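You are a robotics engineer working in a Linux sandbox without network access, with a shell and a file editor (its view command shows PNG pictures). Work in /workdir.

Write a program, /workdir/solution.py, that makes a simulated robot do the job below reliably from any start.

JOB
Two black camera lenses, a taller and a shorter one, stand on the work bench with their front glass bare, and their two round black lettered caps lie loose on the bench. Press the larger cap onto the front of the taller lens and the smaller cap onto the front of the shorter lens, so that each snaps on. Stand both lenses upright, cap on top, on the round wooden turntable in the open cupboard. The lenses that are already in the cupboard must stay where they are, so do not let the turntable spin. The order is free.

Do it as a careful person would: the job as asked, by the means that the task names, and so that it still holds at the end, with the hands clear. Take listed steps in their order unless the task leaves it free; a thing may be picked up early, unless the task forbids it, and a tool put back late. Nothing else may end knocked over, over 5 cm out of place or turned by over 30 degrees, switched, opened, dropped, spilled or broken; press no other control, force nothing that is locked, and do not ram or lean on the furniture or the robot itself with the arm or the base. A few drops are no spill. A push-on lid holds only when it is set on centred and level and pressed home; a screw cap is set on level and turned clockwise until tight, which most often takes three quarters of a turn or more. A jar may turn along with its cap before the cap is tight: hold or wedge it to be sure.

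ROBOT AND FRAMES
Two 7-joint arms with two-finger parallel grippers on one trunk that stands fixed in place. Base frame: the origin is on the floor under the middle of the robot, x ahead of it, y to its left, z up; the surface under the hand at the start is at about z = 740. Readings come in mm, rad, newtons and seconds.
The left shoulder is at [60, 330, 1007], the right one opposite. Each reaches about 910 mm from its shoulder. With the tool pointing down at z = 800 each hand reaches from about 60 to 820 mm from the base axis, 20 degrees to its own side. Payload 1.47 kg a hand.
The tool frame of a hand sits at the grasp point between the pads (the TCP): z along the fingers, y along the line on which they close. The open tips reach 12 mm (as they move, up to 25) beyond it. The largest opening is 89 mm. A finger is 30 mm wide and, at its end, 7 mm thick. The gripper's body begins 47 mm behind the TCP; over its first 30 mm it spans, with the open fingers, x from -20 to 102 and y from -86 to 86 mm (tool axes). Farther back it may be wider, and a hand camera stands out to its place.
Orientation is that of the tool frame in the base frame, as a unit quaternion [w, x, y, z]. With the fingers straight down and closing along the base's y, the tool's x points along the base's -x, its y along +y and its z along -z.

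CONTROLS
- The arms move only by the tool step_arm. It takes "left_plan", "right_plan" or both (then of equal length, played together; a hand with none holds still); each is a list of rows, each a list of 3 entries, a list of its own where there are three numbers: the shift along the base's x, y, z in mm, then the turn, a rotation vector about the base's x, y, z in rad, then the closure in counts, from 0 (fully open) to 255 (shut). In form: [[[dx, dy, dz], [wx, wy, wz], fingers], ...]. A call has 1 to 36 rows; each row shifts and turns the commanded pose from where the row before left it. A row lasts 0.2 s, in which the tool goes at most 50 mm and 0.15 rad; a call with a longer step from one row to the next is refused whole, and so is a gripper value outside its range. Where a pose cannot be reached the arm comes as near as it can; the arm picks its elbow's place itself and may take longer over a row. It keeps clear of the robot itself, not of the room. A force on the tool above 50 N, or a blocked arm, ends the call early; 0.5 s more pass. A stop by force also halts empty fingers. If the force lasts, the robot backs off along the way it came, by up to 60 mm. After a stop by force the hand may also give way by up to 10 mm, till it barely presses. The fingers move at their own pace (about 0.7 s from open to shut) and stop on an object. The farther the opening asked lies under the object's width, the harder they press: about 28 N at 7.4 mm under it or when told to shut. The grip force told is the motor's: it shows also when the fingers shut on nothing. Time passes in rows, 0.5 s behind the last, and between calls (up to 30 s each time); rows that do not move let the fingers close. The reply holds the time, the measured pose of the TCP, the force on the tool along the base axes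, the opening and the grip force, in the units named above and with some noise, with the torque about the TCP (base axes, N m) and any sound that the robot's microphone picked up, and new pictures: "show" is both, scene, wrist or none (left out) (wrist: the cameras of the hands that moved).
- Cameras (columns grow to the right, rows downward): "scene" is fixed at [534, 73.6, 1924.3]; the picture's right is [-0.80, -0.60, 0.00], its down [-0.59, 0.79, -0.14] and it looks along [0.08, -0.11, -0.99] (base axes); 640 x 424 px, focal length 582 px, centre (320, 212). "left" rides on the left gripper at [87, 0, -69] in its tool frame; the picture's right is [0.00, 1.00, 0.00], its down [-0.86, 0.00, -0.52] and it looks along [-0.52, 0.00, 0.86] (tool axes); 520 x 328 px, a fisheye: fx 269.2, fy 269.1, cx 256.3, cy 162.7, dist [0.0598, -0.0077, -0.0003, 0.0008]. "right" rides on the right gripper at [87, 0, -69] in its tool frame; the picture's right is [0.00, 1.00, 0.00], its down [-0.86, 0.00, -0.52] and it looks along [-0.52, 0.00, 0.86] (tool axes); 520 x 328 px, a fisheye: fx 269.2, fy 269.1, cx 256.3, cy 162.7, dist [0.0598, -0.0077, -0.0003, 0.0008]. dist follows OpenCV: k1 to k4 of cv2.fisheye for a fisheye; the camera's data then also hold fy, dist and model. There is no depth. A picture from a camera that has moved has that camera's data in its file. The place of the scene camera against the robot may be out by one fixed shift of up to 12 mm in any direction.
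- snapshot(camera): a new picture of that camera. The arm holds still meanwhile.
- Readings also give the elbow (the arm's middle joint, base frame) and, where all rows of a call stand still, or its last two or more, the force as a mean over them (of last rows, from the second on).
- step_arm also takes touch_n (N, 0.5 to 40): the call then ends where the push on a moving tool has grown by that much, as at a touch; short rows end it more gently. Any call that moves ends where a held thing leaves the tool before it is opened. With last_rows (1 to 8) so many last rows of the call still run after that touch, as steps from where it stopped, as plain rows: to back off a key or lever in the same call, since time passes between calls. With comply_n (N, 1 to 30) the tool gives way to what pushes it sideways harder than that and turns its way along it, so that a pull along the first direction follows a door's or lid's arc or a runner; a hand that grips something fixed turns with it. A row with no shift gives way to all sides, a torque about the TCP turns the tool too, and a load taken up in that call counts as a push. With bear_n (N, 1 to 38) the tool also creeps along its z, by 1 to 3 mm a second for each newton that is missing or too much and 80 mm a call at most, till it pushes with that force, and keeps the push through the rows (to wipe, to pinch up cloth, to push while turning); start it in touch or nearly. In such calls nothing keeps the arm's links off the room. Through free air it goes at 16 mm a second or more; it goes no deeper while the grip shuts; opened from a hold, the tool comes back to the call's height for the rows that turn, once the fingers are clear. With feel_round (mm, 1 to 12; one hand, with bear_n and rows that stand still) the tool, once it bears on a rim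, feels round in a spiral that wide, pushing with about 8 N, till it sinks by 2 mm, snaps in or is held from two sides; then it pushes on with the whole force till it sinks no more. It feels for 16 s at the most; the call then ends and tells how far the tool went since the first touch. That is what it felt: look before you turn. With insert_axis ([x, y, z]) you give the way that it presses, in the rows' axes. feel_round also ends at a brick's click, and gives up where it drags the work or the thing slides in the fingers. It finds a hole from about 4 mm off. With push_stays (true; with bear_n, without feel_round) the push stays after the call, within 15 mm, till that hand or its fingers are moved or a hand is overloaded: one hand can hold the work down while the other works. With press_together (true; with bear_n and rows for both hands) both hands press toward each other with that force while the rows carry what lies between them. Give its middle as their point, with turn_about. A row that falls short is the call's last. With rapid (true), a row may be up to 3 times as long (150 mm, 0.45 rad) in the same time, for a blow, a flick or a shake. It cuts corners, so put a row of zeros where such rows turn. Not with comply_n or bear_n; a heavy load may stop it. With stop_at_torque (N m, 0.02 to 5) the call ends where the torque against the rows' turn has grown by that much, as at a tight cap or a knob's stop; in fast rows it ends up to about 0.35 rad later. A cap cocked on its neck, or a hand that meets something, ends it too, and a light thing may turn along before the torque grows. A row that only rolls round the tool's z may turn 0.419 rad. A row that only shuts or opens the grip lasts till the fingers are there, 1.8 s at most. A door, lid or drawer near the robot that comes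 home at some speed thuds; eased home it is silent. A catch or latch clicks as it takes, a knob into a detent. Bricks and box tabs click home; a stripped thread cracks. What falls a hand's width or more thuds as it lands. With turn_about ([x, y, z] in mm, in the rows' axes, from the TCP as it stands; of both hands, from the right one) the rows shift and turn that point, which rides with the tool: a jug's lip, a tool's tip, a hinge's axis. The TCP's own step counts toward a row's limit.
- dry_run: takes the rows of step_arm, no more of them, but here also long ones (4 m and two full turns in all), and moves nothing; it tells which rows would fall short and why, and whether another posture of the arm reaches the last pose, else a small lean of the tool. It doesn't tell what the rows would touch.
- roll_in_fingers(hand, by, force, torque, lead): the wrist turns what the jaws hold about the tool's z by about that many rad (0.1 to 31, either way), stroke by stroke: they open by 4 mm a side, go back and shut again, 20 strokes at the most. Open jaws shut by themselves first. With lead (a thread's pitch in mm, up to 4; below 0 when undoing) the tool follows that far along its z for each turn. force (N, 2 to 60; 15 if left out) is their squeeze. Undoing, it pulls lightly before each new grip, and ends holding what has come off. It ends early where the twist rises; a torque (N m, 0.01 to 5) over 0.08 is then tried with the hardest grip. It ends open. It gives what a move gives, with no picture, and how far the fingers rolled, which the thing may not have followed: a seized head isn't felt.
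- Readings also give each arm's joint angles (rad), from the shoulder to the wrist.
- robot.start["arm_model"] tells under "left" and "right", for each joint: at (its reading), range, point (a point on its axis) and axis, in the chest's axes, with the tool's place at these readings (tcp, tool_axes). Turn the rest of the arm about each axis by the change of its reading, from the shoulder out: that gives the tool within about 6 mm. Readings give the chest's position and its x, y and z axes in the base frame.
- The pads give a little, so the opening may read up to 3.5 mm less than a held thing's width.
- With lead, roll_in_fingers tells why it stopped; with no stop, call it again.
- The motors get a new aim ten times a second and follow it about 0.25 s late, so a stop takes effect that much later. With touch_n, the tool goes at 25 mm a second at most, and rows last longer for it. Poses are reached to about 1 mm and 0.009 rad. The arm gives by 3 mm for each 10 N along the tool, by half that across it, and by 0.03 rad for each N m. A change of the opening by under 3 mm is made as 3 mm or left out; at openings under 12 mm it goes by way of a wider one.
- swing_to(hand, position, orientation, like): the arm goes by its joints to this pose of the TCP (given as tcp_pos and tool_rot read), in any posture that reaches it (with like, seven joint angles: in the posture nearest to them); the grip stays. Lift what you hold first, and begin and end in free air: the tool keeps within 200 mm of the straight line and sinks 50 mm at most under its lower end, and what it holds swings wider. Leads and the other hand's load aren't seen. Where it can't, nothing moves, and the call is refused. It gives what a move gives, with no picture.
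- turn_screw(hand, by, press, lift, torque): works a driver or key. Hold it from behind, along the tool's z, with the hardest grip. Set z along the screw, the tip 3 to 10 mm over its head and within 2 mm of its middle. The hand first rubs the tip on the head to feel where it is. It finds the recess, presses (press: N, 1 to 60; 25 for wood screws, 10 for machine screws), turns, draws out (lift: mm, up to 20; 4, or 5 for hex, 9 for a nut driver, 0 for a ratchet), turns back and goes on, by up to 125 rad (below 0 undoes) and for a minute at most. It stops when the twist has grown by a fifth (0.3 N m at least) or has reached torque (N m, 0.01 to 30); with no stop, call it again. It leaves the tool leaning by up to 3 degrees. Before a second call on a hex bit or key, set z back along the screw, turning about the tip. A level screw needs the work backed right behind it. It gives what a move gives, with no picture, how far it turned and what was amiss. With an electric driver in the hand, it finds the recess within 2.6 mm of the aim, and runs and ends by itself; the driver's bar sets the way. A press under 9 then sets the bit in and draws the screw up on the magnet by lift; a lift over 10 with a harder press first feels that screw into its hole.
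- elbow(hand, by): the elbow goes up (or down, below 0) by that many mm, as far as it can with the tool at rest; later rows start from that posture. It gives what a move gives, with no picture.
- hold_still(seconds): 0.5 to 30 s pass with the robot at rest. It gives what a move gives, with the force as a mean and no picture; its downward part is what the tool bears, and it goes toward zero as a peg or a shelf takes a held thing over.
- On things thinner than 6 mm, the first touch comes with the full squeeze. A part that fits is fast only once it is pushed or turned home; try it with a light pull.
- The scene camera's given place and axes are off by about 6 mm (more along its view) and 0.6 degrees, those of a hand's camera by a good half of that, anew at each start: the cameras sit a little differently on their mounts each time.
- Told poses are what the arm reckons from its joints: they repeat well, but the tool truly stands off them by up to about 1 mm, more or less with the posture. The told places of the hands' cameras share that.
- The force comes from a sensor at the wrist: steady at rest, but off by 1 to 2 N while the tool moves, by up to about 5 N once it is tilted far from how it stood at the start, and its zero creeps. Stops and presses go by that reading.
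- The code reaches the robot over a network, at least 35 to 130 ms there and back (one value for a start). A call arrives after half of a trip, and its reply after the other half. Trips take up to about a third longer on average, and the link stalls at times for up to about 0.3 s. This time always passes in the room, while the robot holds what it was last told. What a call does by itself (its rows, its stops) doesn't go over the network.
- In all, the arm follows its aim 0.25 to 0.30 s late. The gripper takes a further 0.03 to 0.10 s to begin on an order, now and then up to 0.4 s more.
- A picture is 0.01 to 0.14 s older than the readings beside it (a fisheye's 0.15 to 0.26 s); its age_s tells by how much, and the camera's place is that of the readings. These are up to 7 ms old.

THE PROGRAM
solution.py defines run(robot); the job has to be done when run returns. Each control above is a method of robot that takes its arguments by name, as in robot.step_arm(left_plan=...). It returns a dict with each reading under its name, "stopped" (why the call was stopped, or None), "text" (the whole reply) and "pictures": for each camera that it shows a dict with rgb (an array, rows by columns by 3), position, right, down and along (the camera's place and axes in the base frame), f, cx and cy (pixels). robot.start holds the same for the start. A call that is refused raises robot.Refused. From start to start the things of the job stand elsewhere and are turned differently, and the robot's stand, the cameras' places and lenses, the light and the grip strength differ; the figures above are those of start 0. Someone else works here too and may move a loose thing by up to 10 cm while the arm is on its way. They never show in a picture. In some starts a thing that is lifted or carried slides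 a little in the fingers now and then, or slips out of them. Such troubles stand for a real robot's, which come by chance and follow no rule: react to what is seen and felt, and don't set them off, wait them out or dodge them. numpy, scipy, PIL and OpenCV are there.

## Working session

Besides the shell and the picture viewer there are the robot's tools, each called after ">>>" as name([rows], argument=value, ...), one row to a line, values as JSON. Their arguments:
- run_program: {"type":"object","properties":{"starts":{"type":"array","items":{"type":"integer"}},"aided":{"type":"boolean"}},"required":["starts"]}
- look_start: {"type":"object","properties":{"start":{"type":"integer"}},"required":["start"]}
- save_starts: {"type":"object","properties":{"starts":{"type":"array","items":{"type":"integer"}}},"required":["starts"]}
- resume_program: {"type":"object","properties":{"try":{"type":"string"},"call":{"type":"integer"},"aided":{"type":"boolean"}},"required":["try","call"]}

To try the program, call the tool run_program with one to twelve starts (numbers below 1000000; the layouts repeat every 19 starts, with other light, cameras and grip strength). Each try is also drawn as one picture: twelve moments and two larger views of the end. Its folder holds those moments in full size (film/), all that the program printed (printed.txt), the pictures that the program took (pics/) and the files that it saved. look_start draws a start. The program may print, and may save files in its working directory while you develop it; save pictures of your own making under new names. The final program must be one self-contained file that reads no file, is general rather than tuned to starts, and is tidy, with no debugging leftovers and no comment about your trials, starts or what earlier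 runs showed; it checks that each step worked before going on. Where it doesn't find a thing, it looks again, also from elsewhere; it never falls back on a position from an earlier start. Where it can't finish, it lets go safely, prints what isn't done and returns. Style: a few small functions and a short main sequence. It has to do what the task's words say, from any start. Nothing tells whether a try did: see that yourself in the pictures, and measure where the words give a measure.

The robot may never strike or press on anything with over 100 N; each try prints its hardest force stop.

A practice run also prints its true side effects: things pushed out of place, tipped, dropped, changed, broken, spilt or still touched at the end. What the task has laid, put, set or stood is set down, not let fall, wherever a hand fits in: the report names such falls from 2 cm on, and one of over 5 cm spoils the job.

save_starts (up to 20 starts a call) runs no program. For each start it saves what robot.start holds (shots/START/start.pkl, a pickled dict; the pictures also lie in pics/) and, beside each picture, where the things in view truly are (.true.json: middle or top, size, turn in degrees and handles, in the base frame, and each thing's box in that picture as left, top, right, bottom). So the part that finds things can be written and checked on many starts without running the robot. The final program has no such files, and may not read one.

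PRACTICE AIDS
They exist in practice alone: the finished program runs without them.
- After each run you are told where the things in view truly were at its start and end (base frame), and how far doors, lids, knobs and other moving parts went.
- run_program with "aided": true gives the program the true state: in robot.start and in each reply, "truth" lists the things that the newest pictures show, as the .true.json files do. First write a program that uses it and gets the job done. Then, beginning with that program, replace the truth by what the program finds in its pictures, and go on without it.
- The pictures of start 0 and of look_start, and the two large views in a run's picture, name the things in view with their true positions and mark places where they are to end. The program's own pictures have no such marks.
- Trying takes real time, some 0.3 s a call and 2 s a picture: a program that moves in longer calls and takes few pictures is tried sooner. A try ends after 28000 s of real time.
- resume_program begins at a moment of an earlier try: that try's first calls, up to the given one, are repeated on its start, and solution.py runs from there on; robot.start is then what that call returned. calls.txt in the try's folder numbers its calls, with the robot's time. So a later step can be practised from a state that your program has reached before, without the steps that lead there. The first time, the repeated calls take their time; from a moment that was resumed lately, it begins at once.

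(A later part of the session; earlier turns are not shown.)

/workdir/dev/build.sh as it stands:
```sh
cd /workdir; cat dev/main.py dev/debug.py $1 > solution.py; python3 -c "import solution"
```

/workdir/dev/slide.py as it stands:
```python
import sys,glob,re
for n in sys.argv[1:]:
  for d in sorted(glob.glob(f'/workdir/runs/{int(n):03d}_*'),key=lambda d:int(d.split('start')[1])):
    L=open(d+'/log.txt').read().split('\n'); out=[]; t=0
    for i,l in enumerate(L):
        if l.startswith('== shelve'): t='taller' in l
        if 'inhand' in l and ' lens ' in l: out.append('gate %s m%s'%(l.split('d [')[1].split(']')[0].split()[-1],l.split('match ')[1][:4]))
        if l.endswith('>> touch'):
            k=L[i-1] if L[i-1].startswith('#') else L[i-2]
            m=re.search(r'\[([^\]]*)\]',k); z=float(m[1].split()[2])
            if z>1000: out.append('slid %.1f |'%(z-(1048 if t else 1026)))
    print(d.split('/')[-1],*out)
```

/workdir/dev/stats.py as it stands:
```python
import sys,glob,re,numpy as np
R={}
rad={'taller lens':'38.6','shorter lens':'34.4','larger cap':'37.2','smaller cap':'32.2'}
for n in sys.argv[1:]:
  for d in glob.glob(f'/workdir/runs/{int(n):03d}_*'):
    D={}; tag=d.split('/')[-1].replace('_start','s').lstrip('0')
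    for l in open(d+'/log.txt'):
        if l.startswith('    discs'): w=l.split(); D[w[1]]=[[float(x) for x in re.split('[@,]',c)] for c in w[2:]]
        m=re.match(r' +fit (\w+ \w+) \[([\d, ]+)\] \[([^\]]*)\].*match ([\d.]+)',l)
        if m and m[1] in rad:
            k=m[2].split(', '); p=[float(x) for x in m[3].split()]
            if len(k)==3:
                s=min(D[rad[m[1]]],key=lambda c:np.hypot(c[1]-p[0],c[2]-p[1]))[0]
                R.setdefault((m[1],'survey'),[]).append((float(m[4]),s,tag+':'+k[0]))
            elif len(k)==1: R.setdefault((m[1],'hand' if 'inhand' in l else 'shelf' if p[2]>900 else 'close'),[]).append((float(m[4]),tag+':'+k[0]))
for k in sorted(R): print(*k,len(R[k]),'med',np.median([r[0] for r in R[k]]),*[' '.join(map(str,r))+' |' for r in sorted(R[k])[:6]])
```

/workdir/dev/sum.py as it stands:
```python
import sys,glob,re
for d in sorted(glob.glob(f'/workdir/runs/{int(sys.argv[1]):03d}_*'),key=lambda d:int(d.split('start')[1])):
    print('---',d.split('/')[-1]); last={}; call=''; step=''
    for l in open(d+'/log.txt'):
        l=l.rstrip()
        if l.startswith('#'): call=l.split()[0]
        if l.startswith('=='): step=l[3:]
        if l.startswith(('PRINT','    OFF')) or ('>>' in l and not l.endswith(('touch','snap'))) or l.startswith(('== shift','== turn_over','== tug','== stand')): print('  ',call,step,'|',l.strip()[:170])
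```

>>> run_program(starts=[2,4,5,19,20,22,25,26])

```text
start 2: the program ran to its end; ended at 266 s after 146 calls; force stops 0; side effects: none; picture: runs/016_start2/film.png
truly, at the start (base frame, mm): ultra-wide lens middle [530.0, -20.0, 771.0], turned -90.0 degrees; wide-angle lens middle [628.0, 131.0, 792.0], turned -166.0 degrees; turntable platter top [991.0, 1.0, 983.0], turned -90.0 degrees; cupboard wing latch middle [540.0, -345.0, 1172.0], turned to 90.0 degrees (shut 0.0, open 90.0); right cupboard door middle [646.0, -255.0, 990.0], turned to 128.0 degrees (shut 0.0, open 128.0)
truly, at the end (base frame, mm): ultra-wide lens middle [874.0, -13.0, 1014.0], turned -75.0 degrees; wide-angle lens middle [909.0, 83.0, 1035.0], turned -162.0 degrees; cupboard wing latch middle [540.0, -345.0, 1172.0], turned to 90.0 degrees (shut 0.0, open 90.0); left cupboard door middle [773.0, 389.0, 990.0], turned to 0.0 degrees (shut 0.0, open 125.0); right cupboard door middle [646.0, -255.0, 990.0], turned to 128.0 degrees (shut 0.0, open 128.0); clear uv filter middle [545.0, 445.0, 743.0], turned -80.0 degrees
truly, parts that move: cupboard wing latch turns from 0 (shut) to 90 (open) degrees: 90 at the start, 90 to 90 on the way, 90 at the end; right cupboard door turns from 0 (shut) to 128 (open) degrees: 128 at the start, 128 to 128 on the way, 128 at the end; wide-angle lens focus ring turns from 0 (shut) to 120 (open) degrees: 0 at the start, 0 to 0 on the way, 0 at the end; ultra-wide lens focus ring turns from 0 (shut) to 120 (open) degrees: 0 at the start, 0 to 0 on the way, 0 at the end; ultra-wide lens aperture ring turns from 0 (shut) to 51 (open) degrees: 0 at the start, 0 to 0 on the way, 0 at the end; left cupboard door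 turns from 0 (shut) to 125 (open) degrees: 0 at the start, 0 to 0 on the way, 0 at the end; reportage lens focus switch slides from 0 (shut) to 5 (open) mm: 0 at the start, 0 to 0 on the way, 0 at the end; reportage lens focus ring turns from 0 (shut) to 120 (open) degrees: 0 at the start, 0 to 0 on the way, 0 at the end

start 4: the program ran to its end; ended at 256 s after 149 calls; force stops 0; side effects: none; picture: runs/016_start4/film.png
truly, at the start (base frame, mm): ultra-wide lens middle [530.0, -20.0, 771.0], turned -90.0 degrees; wide-angle lens middle [530.0, 120.0, 792.0], turned -90.0 degrees; turntable platter top [991.0, 1.0, 983.0], turned -90.0 degrees; cupboard wing latch middle [540.0, -345.0, 1172.0], turned to 90.0 degrees (shut 0.0, open 90.0); right cupboard door middle [646.0, -255.0, 990.0], turned to 128.0 degrees (shut 0.0, open 128.0)
truly, at the end (base frame, mm): ultra-wide lens middle [871.0, -10.0, 1014.0], turned -79.0 degrees; wide-angle lens middle [905.0, 86.0, 1035.0], turned -80.0 degrees; cupboard wing latch middle [540.0, -345.0, 1172.0], turned to 90.0 degrees (shut 0.0, open 90.0); left cupboard door middle [773.0, 389.0, 990.0], turned to 0.0 degrees (shut 0.0, open 125.0); right cupboard door middle [646.0, -255.0, 990.0], turned to 128.0 degrees (shut 0.0, open 128.0); clear uv filter middle [545.0, 445.0, 743.0], turned -80.0 degrees
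truly, parts that move: cupboard wing latch turns from 0 (shut) to 90 (open) degrees: 90 at the start, 90 to 90 on the way, 90 at the end; right cupboard door turns from 0 (shut) to 128 (open) degrees: 128 at the start, 128 to 128 on the way, 128 at the end; wide-angle lens focus ring turns from 0 (shut) to 120 (open) degrees: 0 at the start, 0 to 0.2 on the way, 0.2 at the end; ultra-wide lens focus ring turns from 0 (shut) to 120 (open) degrees: 0 at the start, 0 to 0 on the way, 0 at the end; ultra-wide lens aperture ring turns from 0 (shut) to 51 (open) degrees: 0 at the start, 0 to 0 on the way, 0 at the end; left cupboard door turns from 0 (shut) to 125 (open) degrees: 0 at the start, 0 to 0 on the way, 0 at the end; reportage lens focus ring turns from 0 (shut) to 120 (open) degrees: 0 at the start, 0 to 0 on the way, 0 at the end; reportage lens focus switch slides from 0 (shut) to 5 (open) mm: 0 at the start, 0 to 0 on the way, 0 at the end

start 5: the program ran to its end; ended at 250 s after 150 calls; force stops 0; side effects: none; picture: runs/016_start5/film.png
truly, at the start (base frame, mm): ultra-wide lens middle [530.0, -20.0, 771.0], turned -90.0 degrees; wide-angle lens middle [530.0, 120.0, 792.0], turned -90.0 degrees; turntable platter top [991.0, 1.0, 983.0], turned -90.0 degrees; cupboard wing latch middle [540.0, -345.0, 1172.0], turned to 90.0 degrees (shut 0.0, open 90.0)
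truly, at the end (base frame, mm): ultra-wide lens middle [872.0, -11.0, 1014.0], turned -77.0 degrees; wide-angle lens middle [904.0, 86.0, 1035.0], turned -81.0 degrees; cupboard wing latch middle [540.0, -345.0, 1172.0], turned to 90.0 degrees (shut 0.0, open 90.0); left cupboard door middle [773.0, 389.0, 990.0], turned to 0.0 degrees (shut 0.0, open 125.0); right cupboard door middle [646.0, -255.0, 990.0], turned to 128.0 degrees (shut 0.0, open 128.0); clear uv filter middle [545.0, 445.0, 743.0], turned -80.0 degrees
truly, parts that move: cupboard wing latch turns from 0 (shut) to 90 (open) degrees: 90 at the start, 90 to 90 on the way, 90 at the end; right cupboard door turns from 0 (shut) to 128 (open) degrees: 128 at the start, 128 to 128 on the way, 128 at the end; wide-angle lens focus ring turns from 0 (shut) to 120 (open) degrees: 0 at the start, 0 to 0.5 on the way, 0.5 at the end; ultra-wide lens focus ring turns from 0 (shut) to 120 (open) degrees: 0 at the start, 0 to 0 on the way, 0 at the end; left cupboard door turns from 0 (shut) to 125 (open) degrees: 0 at the start, 0 to 0 on the way, 0 at the end; portrait lens focus ring turns from 0 (shut) to 120 (open) degrees: 0 at the start, 0 to 0 on the way, 0 at the end; reportage lens focus switch slides from 0 (shut) to 5 (open) mm: 0 at the start, 0 to 0 on the way, 0 at the end; reportage lens focus ring turns from 0 (shut) to 120 (open) degrees: 0 at the start, 0 to 0 on the way, 0 at the end

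start 19: the program ran to its end; ended at 257 s after 146 calls; force stops 0; side effects: none; picture: runs/016_start19/film.png
truly, at the start (base frame, mm): ultra-wide lens middle [530.0, -20.0, 771.0], turned -90.0 degrees; wide-angle lens middle [619.0, 135.0, 792.0], turned -96.0 degrees; turntable platter top [991.0, 1.0, 983.0], turned -90.0 degrees; cupboard wing latch middle [540.0, -345.0, 1172.0], turned to 90.0 degrees (shut 0.0, open 90.0); right cupboard door middle [646.0, -255.0, 990.0], turned to 128.0 degrees (shut 0.0, open 128.0)
truly, at the end (base frame, mm): ultra-wide lens middle [874.0, -10.0, 1014.0], turned -76.0 degrees; wide-angle lens middle [909.0, 86.0, 1035.0], turned -92.0 degrees; cupboard wing latch middle [540.0, -345.0, 1172.0], turned to 90.0 degrees (shut 0.0, open 90.0); left cupboard door middle [773.0, 389.0, 990.0], turned to 0.0 degrees (shut 0.0, open 125.0); right cupboard door middle [646.0, -255.0, 990.0], turned to 128.0 degrees (shut 0.0, open 128.0); clear uv filter middle [545.0, 445.0, 743.0], turned -80.0 degrees
truly, parts that move: cupboard wing latch turns from 0 (shut) to 90 (open) degrees: 90 at the start, 90 to 90 on the way, 90 at the end; right cupboard door turns from 0 (shut) to 128 (open) degrees: 128 at the start, 128 to 128 on the way, 128 at the end; wide-angle lens focus ring turns from 0 (shut) to 120 (open) degrees: 0 at the start, 0 to 0 on the way, 0 at the end; ultra-wide lens focus ring turns from 0 (shut) to 120 (open) degrees: 0 at the start, 0 to 0 on the way, 0 at the end; ultra-wide lens aperture ring turns from 0 (shut) to 51 (open) degrees: 0 at the start, 0 to 0 on the way, 0 at the end; left cupboard door turns from 0 (shut) to 125 (open) degrees: 0 at the start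, 0 to 0 on the way, 0 at the end; reportage lens focus ring turns from 0 (shut) to 120 (open) degrees: 0 at the start, 0 to 0 on the way, 0 at the end; reportage lens focus switch slides from 0 (shut) to 5 (open) mm: 0 at the start, 0 to 0 on the way, 0 at the end

start 20: the program ran to its end; ended at 260 s after 151 calls; force stops 0; side effects: none; picture: runs/016_start20/film.png
truly, at the start (base frame, mm): ultra-wide lens middle [530.0, -20.0, 771.0], turned -90.0 degrees; wide-angle lens middle [530.0, 120.0, 792.0], turned -90.0 degrees; turntable platter top [991.0, 1.0, 983.0], turned -90.0 degrees; cupboard wing latch middle [540.0, -345.0, 1172.0], turned to 90.0 degrees (shut 0.0, open 90.0); right cupboard door middle [646.0, -255.0, 990.0], turned to 128.0 degrees (shut 0.0, open 128.0); wide-angle lens focus ring middle [530.0, 120.0, 804.0], turned to 0.0 degrees (shut 0.0, open 120.0); ultra-wide lens front cap middle [351.0, -100.0, 744.0], turned -90.0 degrees; ultra-wide lens focus ring middle [530.0, -20.0, 787.0], turned to 0.0 degrees (shut 0.0, open 120.0)
truly, at the end (base frame, mm): ultra-wide lens middle [874.0, -12.0, 1014.0], turned -75.0 degrees; wide-angle lens middle [910.0, 83.0, 1035.0], turned -82.0 degrees; cupboard wing latch middle [540.0, -345.0, 1172.0], turned to 90.0 degrees (shut 0.0, open 90.0); left cupboard door middle [773.0, 389.0, 990.0], turned to 0.0 degrees (shut 0.0, open 125.0); right cupboard door middle [646.0, -255.0, 990.0], turned to 128.0 degrees (shut 0.0, open 128.0); clear uv filter middle [545.0, 445.0, 743.0], turned -80.0 degrees
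truly, parts that move: cupboard wing latch turns from 0 (shut) to 90 (open) degrees: 90 at the start, 90 to 90 on the way, 90 at the end; right cupboard door turns from 0 (shut) to 128 (open) degrees: 128 at the start, 128 to 128 on the way, 128 at the end; wide-angle lens focus ring turns from 0 (shut) to 120 (open) degrees: 0 at the start, 0 to 0 on the way, 0 at the end; ultra-wide lens focus ring turns from 0 (shut) to 120 (open) degrees: 0 at the start, 0 to 0 on the way, 0 at the end; ultra-wide lens aperture ring turns from 0 (shut) to 51 (open) degrees: 0 at the start, 0 to 0 on the way, 0 at the end; left cupboard door turns from 0 (shut) to 125 (open) degrees: 0 at the start, 0 to 0 on the way, 0 at the end; reportage lens focus ring turns from 0 (shut) to 120 (open) degrees: 0 at the start, 0 to 0 on the way, 0 at the end; reportage lens focus switch slides from 0 (shut) to 5 (open) mm: 0 at the start, 0 to 0 on the way, 0 at the end

start 22: the program ran to its end; ended at 316 s after 182 calls; force stops 0; side effects: none; picture: runs/016_start22/film.png
truly, at the start (base frame, mm): ultra-wide lens middle [530.0, -20.0, 771.0], turned -90.0 degrees; wide-angle lens middle [530.0, 120.0, 792.0], turned -90.0 degrees; turntable platter top [991.0, 1.0, 983.0], turned -90.0 degrees; cupboard wing latch middle [540.0, -345.0, 1172.0], turned to 90.0 degrees (shut 0.0, open 90.0)
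truly, at the end (base frame, mm): ultra-wide lens middle [874.0, -10.0, 1014.0], turned -75.0 degrees; wide-angle lens middle [911.0, 85.0, 1035.0], turned -81.0 degrees; left cupboard door middle [773.0, 389.0, 990.0], turned to 0.0 degrees (shut 0.0, open 125.0); right cupboard door middle [646.0, -255.0, 990.0], turned to 128.0 degrees (shut 0.0, open 128.0); clear uv filter middle [545.0, 445.0, 743.0], turned -80.0 degrees
truly, parts that move: cupboard wing latch turns from 0 (shut) to 90 (open) degrees: 90 at the start, 90 to 90 on the way, 90 at the end; right cupboard door turns from 0 (shut) to 128 (open) degrees: 128 at the start, 128 to 128 on the way, 128 at the end; wide-angle lens focus ring turns from 0 (shut) to 120 (open) degrees: 0 at the start, 0 to 0 on the way, 0 at the end; ultra-wide lens focus ring turns from 0 (shut) to 120 (open) degrees: 0 at the start, 0 to 0 on the way, 0 at the end; left cupboard door turns from 0 (shut) to 125 (open) degrees: 0 at the start, 0 to 0 on the way, 0 at the end; portrait lens focus ring turns from 0 (shut) to 120 (open) degrees: 0 at the start, 0 to 0 on the way, 0 at the end; reportage lens focus switch slides from 0 (shut) to 5 (open) mm: 0 at the start, 0 to 0 on the way, 0 at the end; reportage lens focus ring turns from 0 (shut) to 120 (open) degrees: 0 at the start, 0 to 0 on the way, 0 at the end

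start 25: the program ran to its end; ended at 272 s after 161 calls; force stops 0; side effects: none; picture: runs/016_start25/film.png
truly, at the start (base frame, mm): ultra-wide lens middle [530.0, -20.0, 771.0], turned -90.0 degrees; wide-angle lens middle [467.0, 125.0, 792.0], turned -167.0 degrees; turntable platter top [991.0, 1.0, 983.0], turned -90.0 degrees; cupboard wing latch middle [540.0, -345.0, 1172.0], turned to 90.0 degrees (shut 0.0, open 90.0); right cupboard door middle [646.0, -255.0, 990.0], turned to 128.0 degrees (shut 0.0, open 128.0)
truly, at the end (base frame, mm): ultra-wide lens middle [876.0, -13.0, 1014.0], turned -75.0 degrees; wide-angle lens middle [912.0, 83.0, 1035.0], turned -156.0 degrees; cupboard wing latch middle [540.0, -345.0, 1172.0], turned to 90.0 degrees (shut 0.0, open 90.0); left cupboard door middle [773.0, 389.0, 990.0], turned to 0.0 degrees (shut 0.0, open 125.0); right cupboard door middle [646.0, -255.0, 990.0], turned to 128.0 degrees (shut 0.0, open 128.0); clear uv filter middle [545.0, 445.0, 743.0], turned -80.0 degrees
truly, parts that move: cupboard wing latch turns from 0 (shut) to 90 (open) degrees: 90 at the start, 90 to 90 on the way, 90 at the end; right cupboard door turns from 0 (shut) to 128 (open) degrees: 128 at the start, 128 to 128 on the way, 128 at the end; wide-angle lens focus ring turns from 0 (shut) to 120 (open) degrees: 0 at the start, 0 to 0 on the way, 0 at the end; ultra-wide lens focus ring turns from 0 (shut) to 120 (open) degrees: 0 at the start, 0 to 0 on the way, 0 at the end; ultra-wide lens aperture ring turns from 0 (shut) to 51 (open) degrees: 0 at the start, 0 to 0 on the way, 0 at the end; left cupboard door turns from 0 (shut) to 125 (open) degrees: 0 at the start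, 0 to 0 on the way, 0 at the end; reportage lens focus ring turns from 0 (shut) to 120 (open) degrees: 0 at the start, 0 to 0 on the way, 0 at the end; reportage lens focus switch slides from 0 (shut) to 5 (open) mm: 0 at the start, 0 to 0 on the way, 0 at the end

start 26: the program ran to its end; ended at 278 s after 157 calls; force stops 0; side effects: none; picture: runs/016_start26/film.png
truly, at the start (base frame, mm): ultra-wide lens middle [530.0, 30.0, 771.0], turned -90.0 degrees; wide-angle lens middle [530.0, 170.0, 792.0], turned -90.0 degrees; turntable platter top [991.0, 51.0, 983.0], turned -90.0 degrees; cupboard wing latch middle [540.0, -295.0, 1172.0], turned to 90.0 degrees (shut 0.0, open 90.0); right cupboard door middle [646.0, -205.0, 990.0], turned to 128.0 degrees (shut 0.0, open 128.0); wide-angle lens focus ring middle [530.0, 170.0, 804.0], turned to 0.0 degrees (shut 0.0, open 120.0)
truly, at the end (base frame, mm): ultra-wide lens middle [876.0, 40.0, 1014.0], turned -76.0 degrees; wide-angle lens middle [911.0, 135.0, 1035.0], turned -84.0 degrees; cupboard wing latch middle [540.0, -295.0, 1172.0], turned to 90.0 degrees (shut 0.0, open 90.0); right cupboard door middle [646.0, -205.0, 990.0], turned to 128.0 degrees (shut 0.0, open 128.0); left cupboard door middle [773.0, 439.0, 990.0], turned to 0.0 degrees (shut 0.0, open 125.0)
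truly, parts that move: cupboard wing latch turns from 0 (shut) to 90 (open) degrees: 90 at the start, 90 to 90 on the way, 90 at the end; right cupboard door turns from 0 (shut) to 128 (open) degrees: 128 at the start, 128 to 128 on the way, 128 at the end; wide-angle lens focus ring turns from 0 (shut) to 120 (open) degrees: 0 at the start, 0 to 0 on the way, 0 at the end; ultra-wide lens focus ring turns from 0 (shut) to 120 (open) degrees: 0 at the start, 0 to 0 on the way, 0 at the end; ultra-wide lens aperture ring turns from 0 (shut) to 51 (open) degrees: 0 at the start, 0 to 0 on the way, 0 at the end; left cupboard door turns from 0 (shut) to 125 (open) degrees: 0 at the start, 0 to 0 on the way, 0 at the end; reportage lens focus ring turns from 0 (shut) to 120 (open) degrees: 0 at the start, 0 to 0 on the way, 0 at the end; portrait lens focus ring turns from 0 (shut) to 120 (open) degrees: 0 at the start, 0 to 0 on the way, 0 at the end
```

```bash
cd /workdir && python3 dev/sum.py 16; python3 dev/stats.py 16; python3 dev/slide.py 16; grep -h MOUNT runs/016*/log.txt; grep -h "fit turntable" runs/016*/log.txt; grep -c "snap" runs/016*/log.txt
```

```text
--- 016_start2
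--- 016_start4
--- 016_start5
--- 016_start19
--- 016_start20
--- 016_start22
   #29 shift  taller lens | == shift  taller lens
--- 016_start25
   #108 shift  taller lens | == shift  taller lens
--- 016_start26
   #29 shift  taller lens | == shift  taller lens
larger cap close 8 med 0.9450000000000001 0.83 16s25:11 | 0.89 16s2:11 | 0.92 16s22:12 | 0.93 16s19:11 | 0.96 16s4:11 | 0.98 16s26:12 |
larger cap hand 8 med 0.755 0.71 16s26:13 | 0.73 16s2:12 | 0.74 16s22:13 | 0.74 16s25:12 | 0.77 16s20:12 | 0.8 16s19:12 |
larger cap survey 32 med 1.0 0.78 0.62 16s26:8 | 0.82 0.65 16s26:2 | 0.88 0.73 16s22:8 | 0.9 0.73 16s22:2 | 0.93 0.78 16s20:2 | 0.93 0.8 16s19:8 |
shorter lens close 16 med 0.965 0.68 16s2:17 | 0.88 16s19:29 | 0.91 16s25:17 | 0.92 16s26:30 | 0.94 16s19:17 | 0.95 16s22:27 |
shorter lens hand 8 med 0.595 0.49 16s26:31 | 0.55 16s25:31 | 0.55 16s5:30 | 0.59 16s22:40 | 0.6 16s20:30 | 0.65 16s19:30 |
shorter lens shelf 8 med 0.53 0.45 16s2:31 | 0.48 16s19:31 | 0.49 16s25:32 | 0.51 16s5:31 | 0.55 16s22:41 | 0.56 16s4:31 |
shorter lens survey 42 med 0.9 0.79 0.7 16s2:8 | 0.8 0.68 16s2:13 | 0.81 0.62 16s2:2 | 0.84 0.71 16s22:17 | 0.84 0.75 16s4:8 | 0.84 0.77 16s22:23 |
smaller cap close 8 med 0.935 0.85 16s4:16 | 0.87 16s26:17 | 0.88 16s22:26 | 0.91 16s5:16 | 0.96 16s2:16 | 0.99 16s25:16 |
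smaller cap hand 8 med 0.77 0.68 16s26:18 | 0.73 16s20:17 | 0.74 16s4:17 | 0.77 16s25:17 | 0.77 16s5:17 | 0.78 16s2:17 |
smaller cap survey 26 med 0.95 0.73 0.79 16s25:2 | 0.84 0.82 16s20:2 | 0.88 0.76 16s2:13 | 0.88 0.76 16s2:8 | 0.89 0.79 16s19:13 | 0.91 0.8 16s19:8 |
taller lens close 19 med 0.79 0.67 16s2:12 | 0.67 16s4:23 | 0.68 16s25:23 | 0.69 16s26:11 | 0.71 16s25:24 | 0.72 16s25:12 |
taller lens hand 8 med 0.52 0.42 16s22:34 | 0.44 16s20:24 | 0.45 16s5:24 | 0.52 16s26:25 | 0.52 16s4:24 | 0.54 16s19:24 |
taller lens shelf 8 med 0.74 0.58 16s5:25 | 0.63 16s2:25 | 0.68 16s19:25 | 0.73 16s22:35 | 0.75 16s20:25 | 0.76 16s25:26 |
taller lens survey 34 med 0.925 0.8 0.65 16s26:8 | 0.81 0.58 16s26:21 | 0.83 0.59 16s26:14 | 0.84 0.82 16s4:2 | 0.87 0.6 16s26:2 | 0.87 0.83 16s5:8 |
016_start2 gate -0.5 m0.63 slid -0.3 | gate -2.1 m0.68 slid 0.7 |
016_start4 gate -3.1 m0.52 slid 3.9 | gate -0.1 m0.69 slid 3.7 |
016_start5 gate -5.4 m0.45 slid 5.2 | gate 1. m0.55 slid 0.4 |
016_start19 gate 0.3 m0.54 slid 0.6 | gate 0.9 m0.65 slid -0.1 |
016_start20 gate -5.5 m0.44 slid 0.9 | gate -1. m0.60 slid 1.0 |
016_start22 gate -3. m0.42 slid 0.2 | gate 0.4 m0.59 slid -0.4 |
016_start25 gate -2.5 m0.54 slid 0.1 | gate -0.3 m0.55 slid 0.6 |
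016_start26 gate -0.1 m0.52 slid 0.6 | gate 1.6 m0.49 slid 0.5 |
    MOUNT [-3.1 -1.8 -2.3] [ 4.1 -2.4 -3. ] 0.05 match 0.83
    MOUNT [-1.6  2.8 -4.9] [-0.9 -2.1 -1.2] -0.24 match 0.82
    MOUNT [-1.5 -1.7  6.7] [ 1.5 -0.1  3.9] -0.14 match 0.91
    MOUNT [ 0.7 -2.4  0. ] [5.4 0.1 2.7] -0.14 match 0.84
    MOUNT [-0.9  4.4 -3.1] [3.  0.9 2.1] -0.12 match 0.87
    MOUNT [ 1.6 -0.8 -0.3] [ 3.7 -3.7  3.7] -0.05 match 0.89
    MOUNT [ 0.1  2.3 -1. ] [ 2.   0.5 -1.4] -0.2 match 0.77
    MOUNT [0.8 3.1 5.6] [ 4.2  2.7 -3.5] -0.36 match 0.86
    MOUNT [ 1.6 -2.8 -1.5] [ 3.2 -2.5 -3.6] -0.12 match 0.90
    fit turntable [0, 1] [990.6   0.8 983. ] d [ 0.6 -1.2  0. ] match 0.84 
    fit turntable [18, 19] [991.    1.5 983. ] d [ 1.  -0.5  0. ] match 0.63 
    fit turntable [0, 1] [992.9  -2.7 983. ] d [0.9 1.3 0. ] match 0.76 
    fit turntable [18, 19] [989.   -0.8 983. ] d [1.  1.2 0. ] match 0.55 
    fit turntable [0, 1] [992.1  -1.5 983. ] d [2.1 0.5 0. ] match 0.65 
    fit turntable [18, 19] [991.7  -1.  983. ] d [1.7 1.  0. ] match 0.51 
    fit turntable [0, 1] [994.4  -1.9 983. ] d [0.4 2.1 0. ] match 0.66 
    fit turntable [28, 29] [991.5  -1.1 983. ] d [1.5 0.9 0. ] match 0.54 
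    fit turntable [0, 1] [997.1   1.5 983. ] d [1.1 1.5 0. ] match 0.75 
    fit turntable [18, 19] [992.  -2. 983.] d [2. 0. 0.] match 0.56 
    fit turntable [0, 1] [997.1  48.6 983. ] d [1.1 0.6 0. ] match 0.77 
    fit turntable [19, 20] [992.7  50.5 983. ] d [0.7 0.5 0. ] match 0.51 
    fit turntable [0, 1] [998.3  -4.6 983. ] d [ 2.3 -0.6  0. ] match 0.57 
    fit turntable [18, 19] [988.2  -1.3 983. ] d [0.2 0.7 0. ] match 0.51 
    fit turntable [0, 1] [988.5   5.1 983. ] d [ 0.5 -0.9  0. ] match 0.76 
    fit turntable [18, 19] [988.    0.6 983. ] d [0.  0.6 0. ] match 0.55 
runs/016_start19/log.txt:2
runs/016_start2/log.txt:2
runs/016_start20/log.txt:2
runs/016_start22/log.txt:2
runs/016_start25/log.txt:2
runs/016_start26/log.txt:2
runs/016_start4/log.txt:2
runs/016_start5/log.txt:2
```

View /workdir/runs/016_start22/film.png

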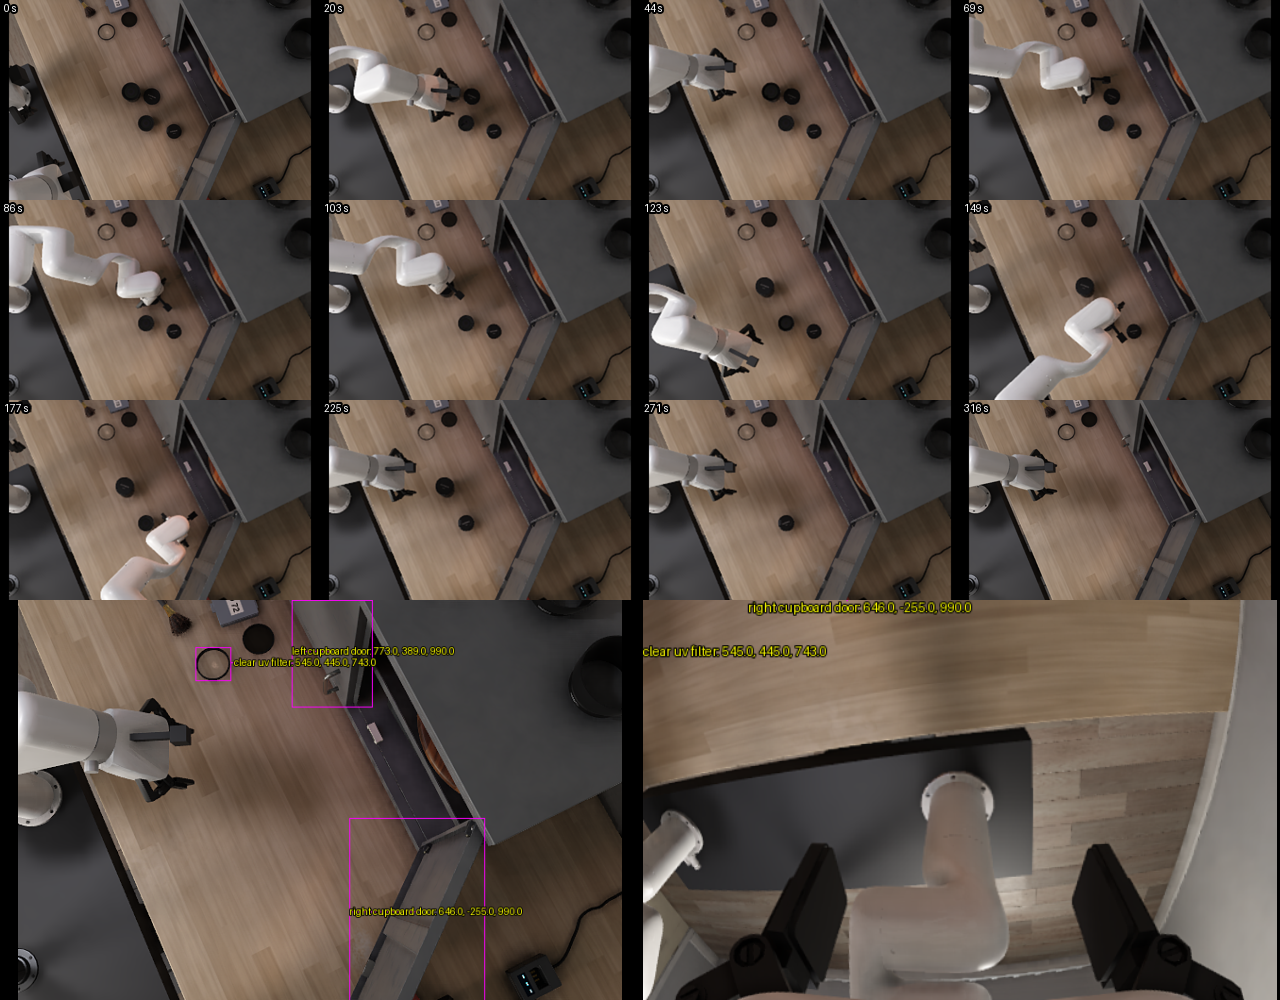

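```bash
cd /workdir && python3 dev/show.py 3 0.8 16s2:31 16s4:31 16s5:31 16s19:31 16s22:41 16s25:32
```

```text
(no output)
```

View /workdir/pics/m.png

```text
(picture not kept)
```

```bash
cd /workdir
sh dev/build.sh; diff dev/main.py dev/main_v4.py && echo same; ls runs | tail -3
```

```text
same
016_start26
016_start4
016_start5
```

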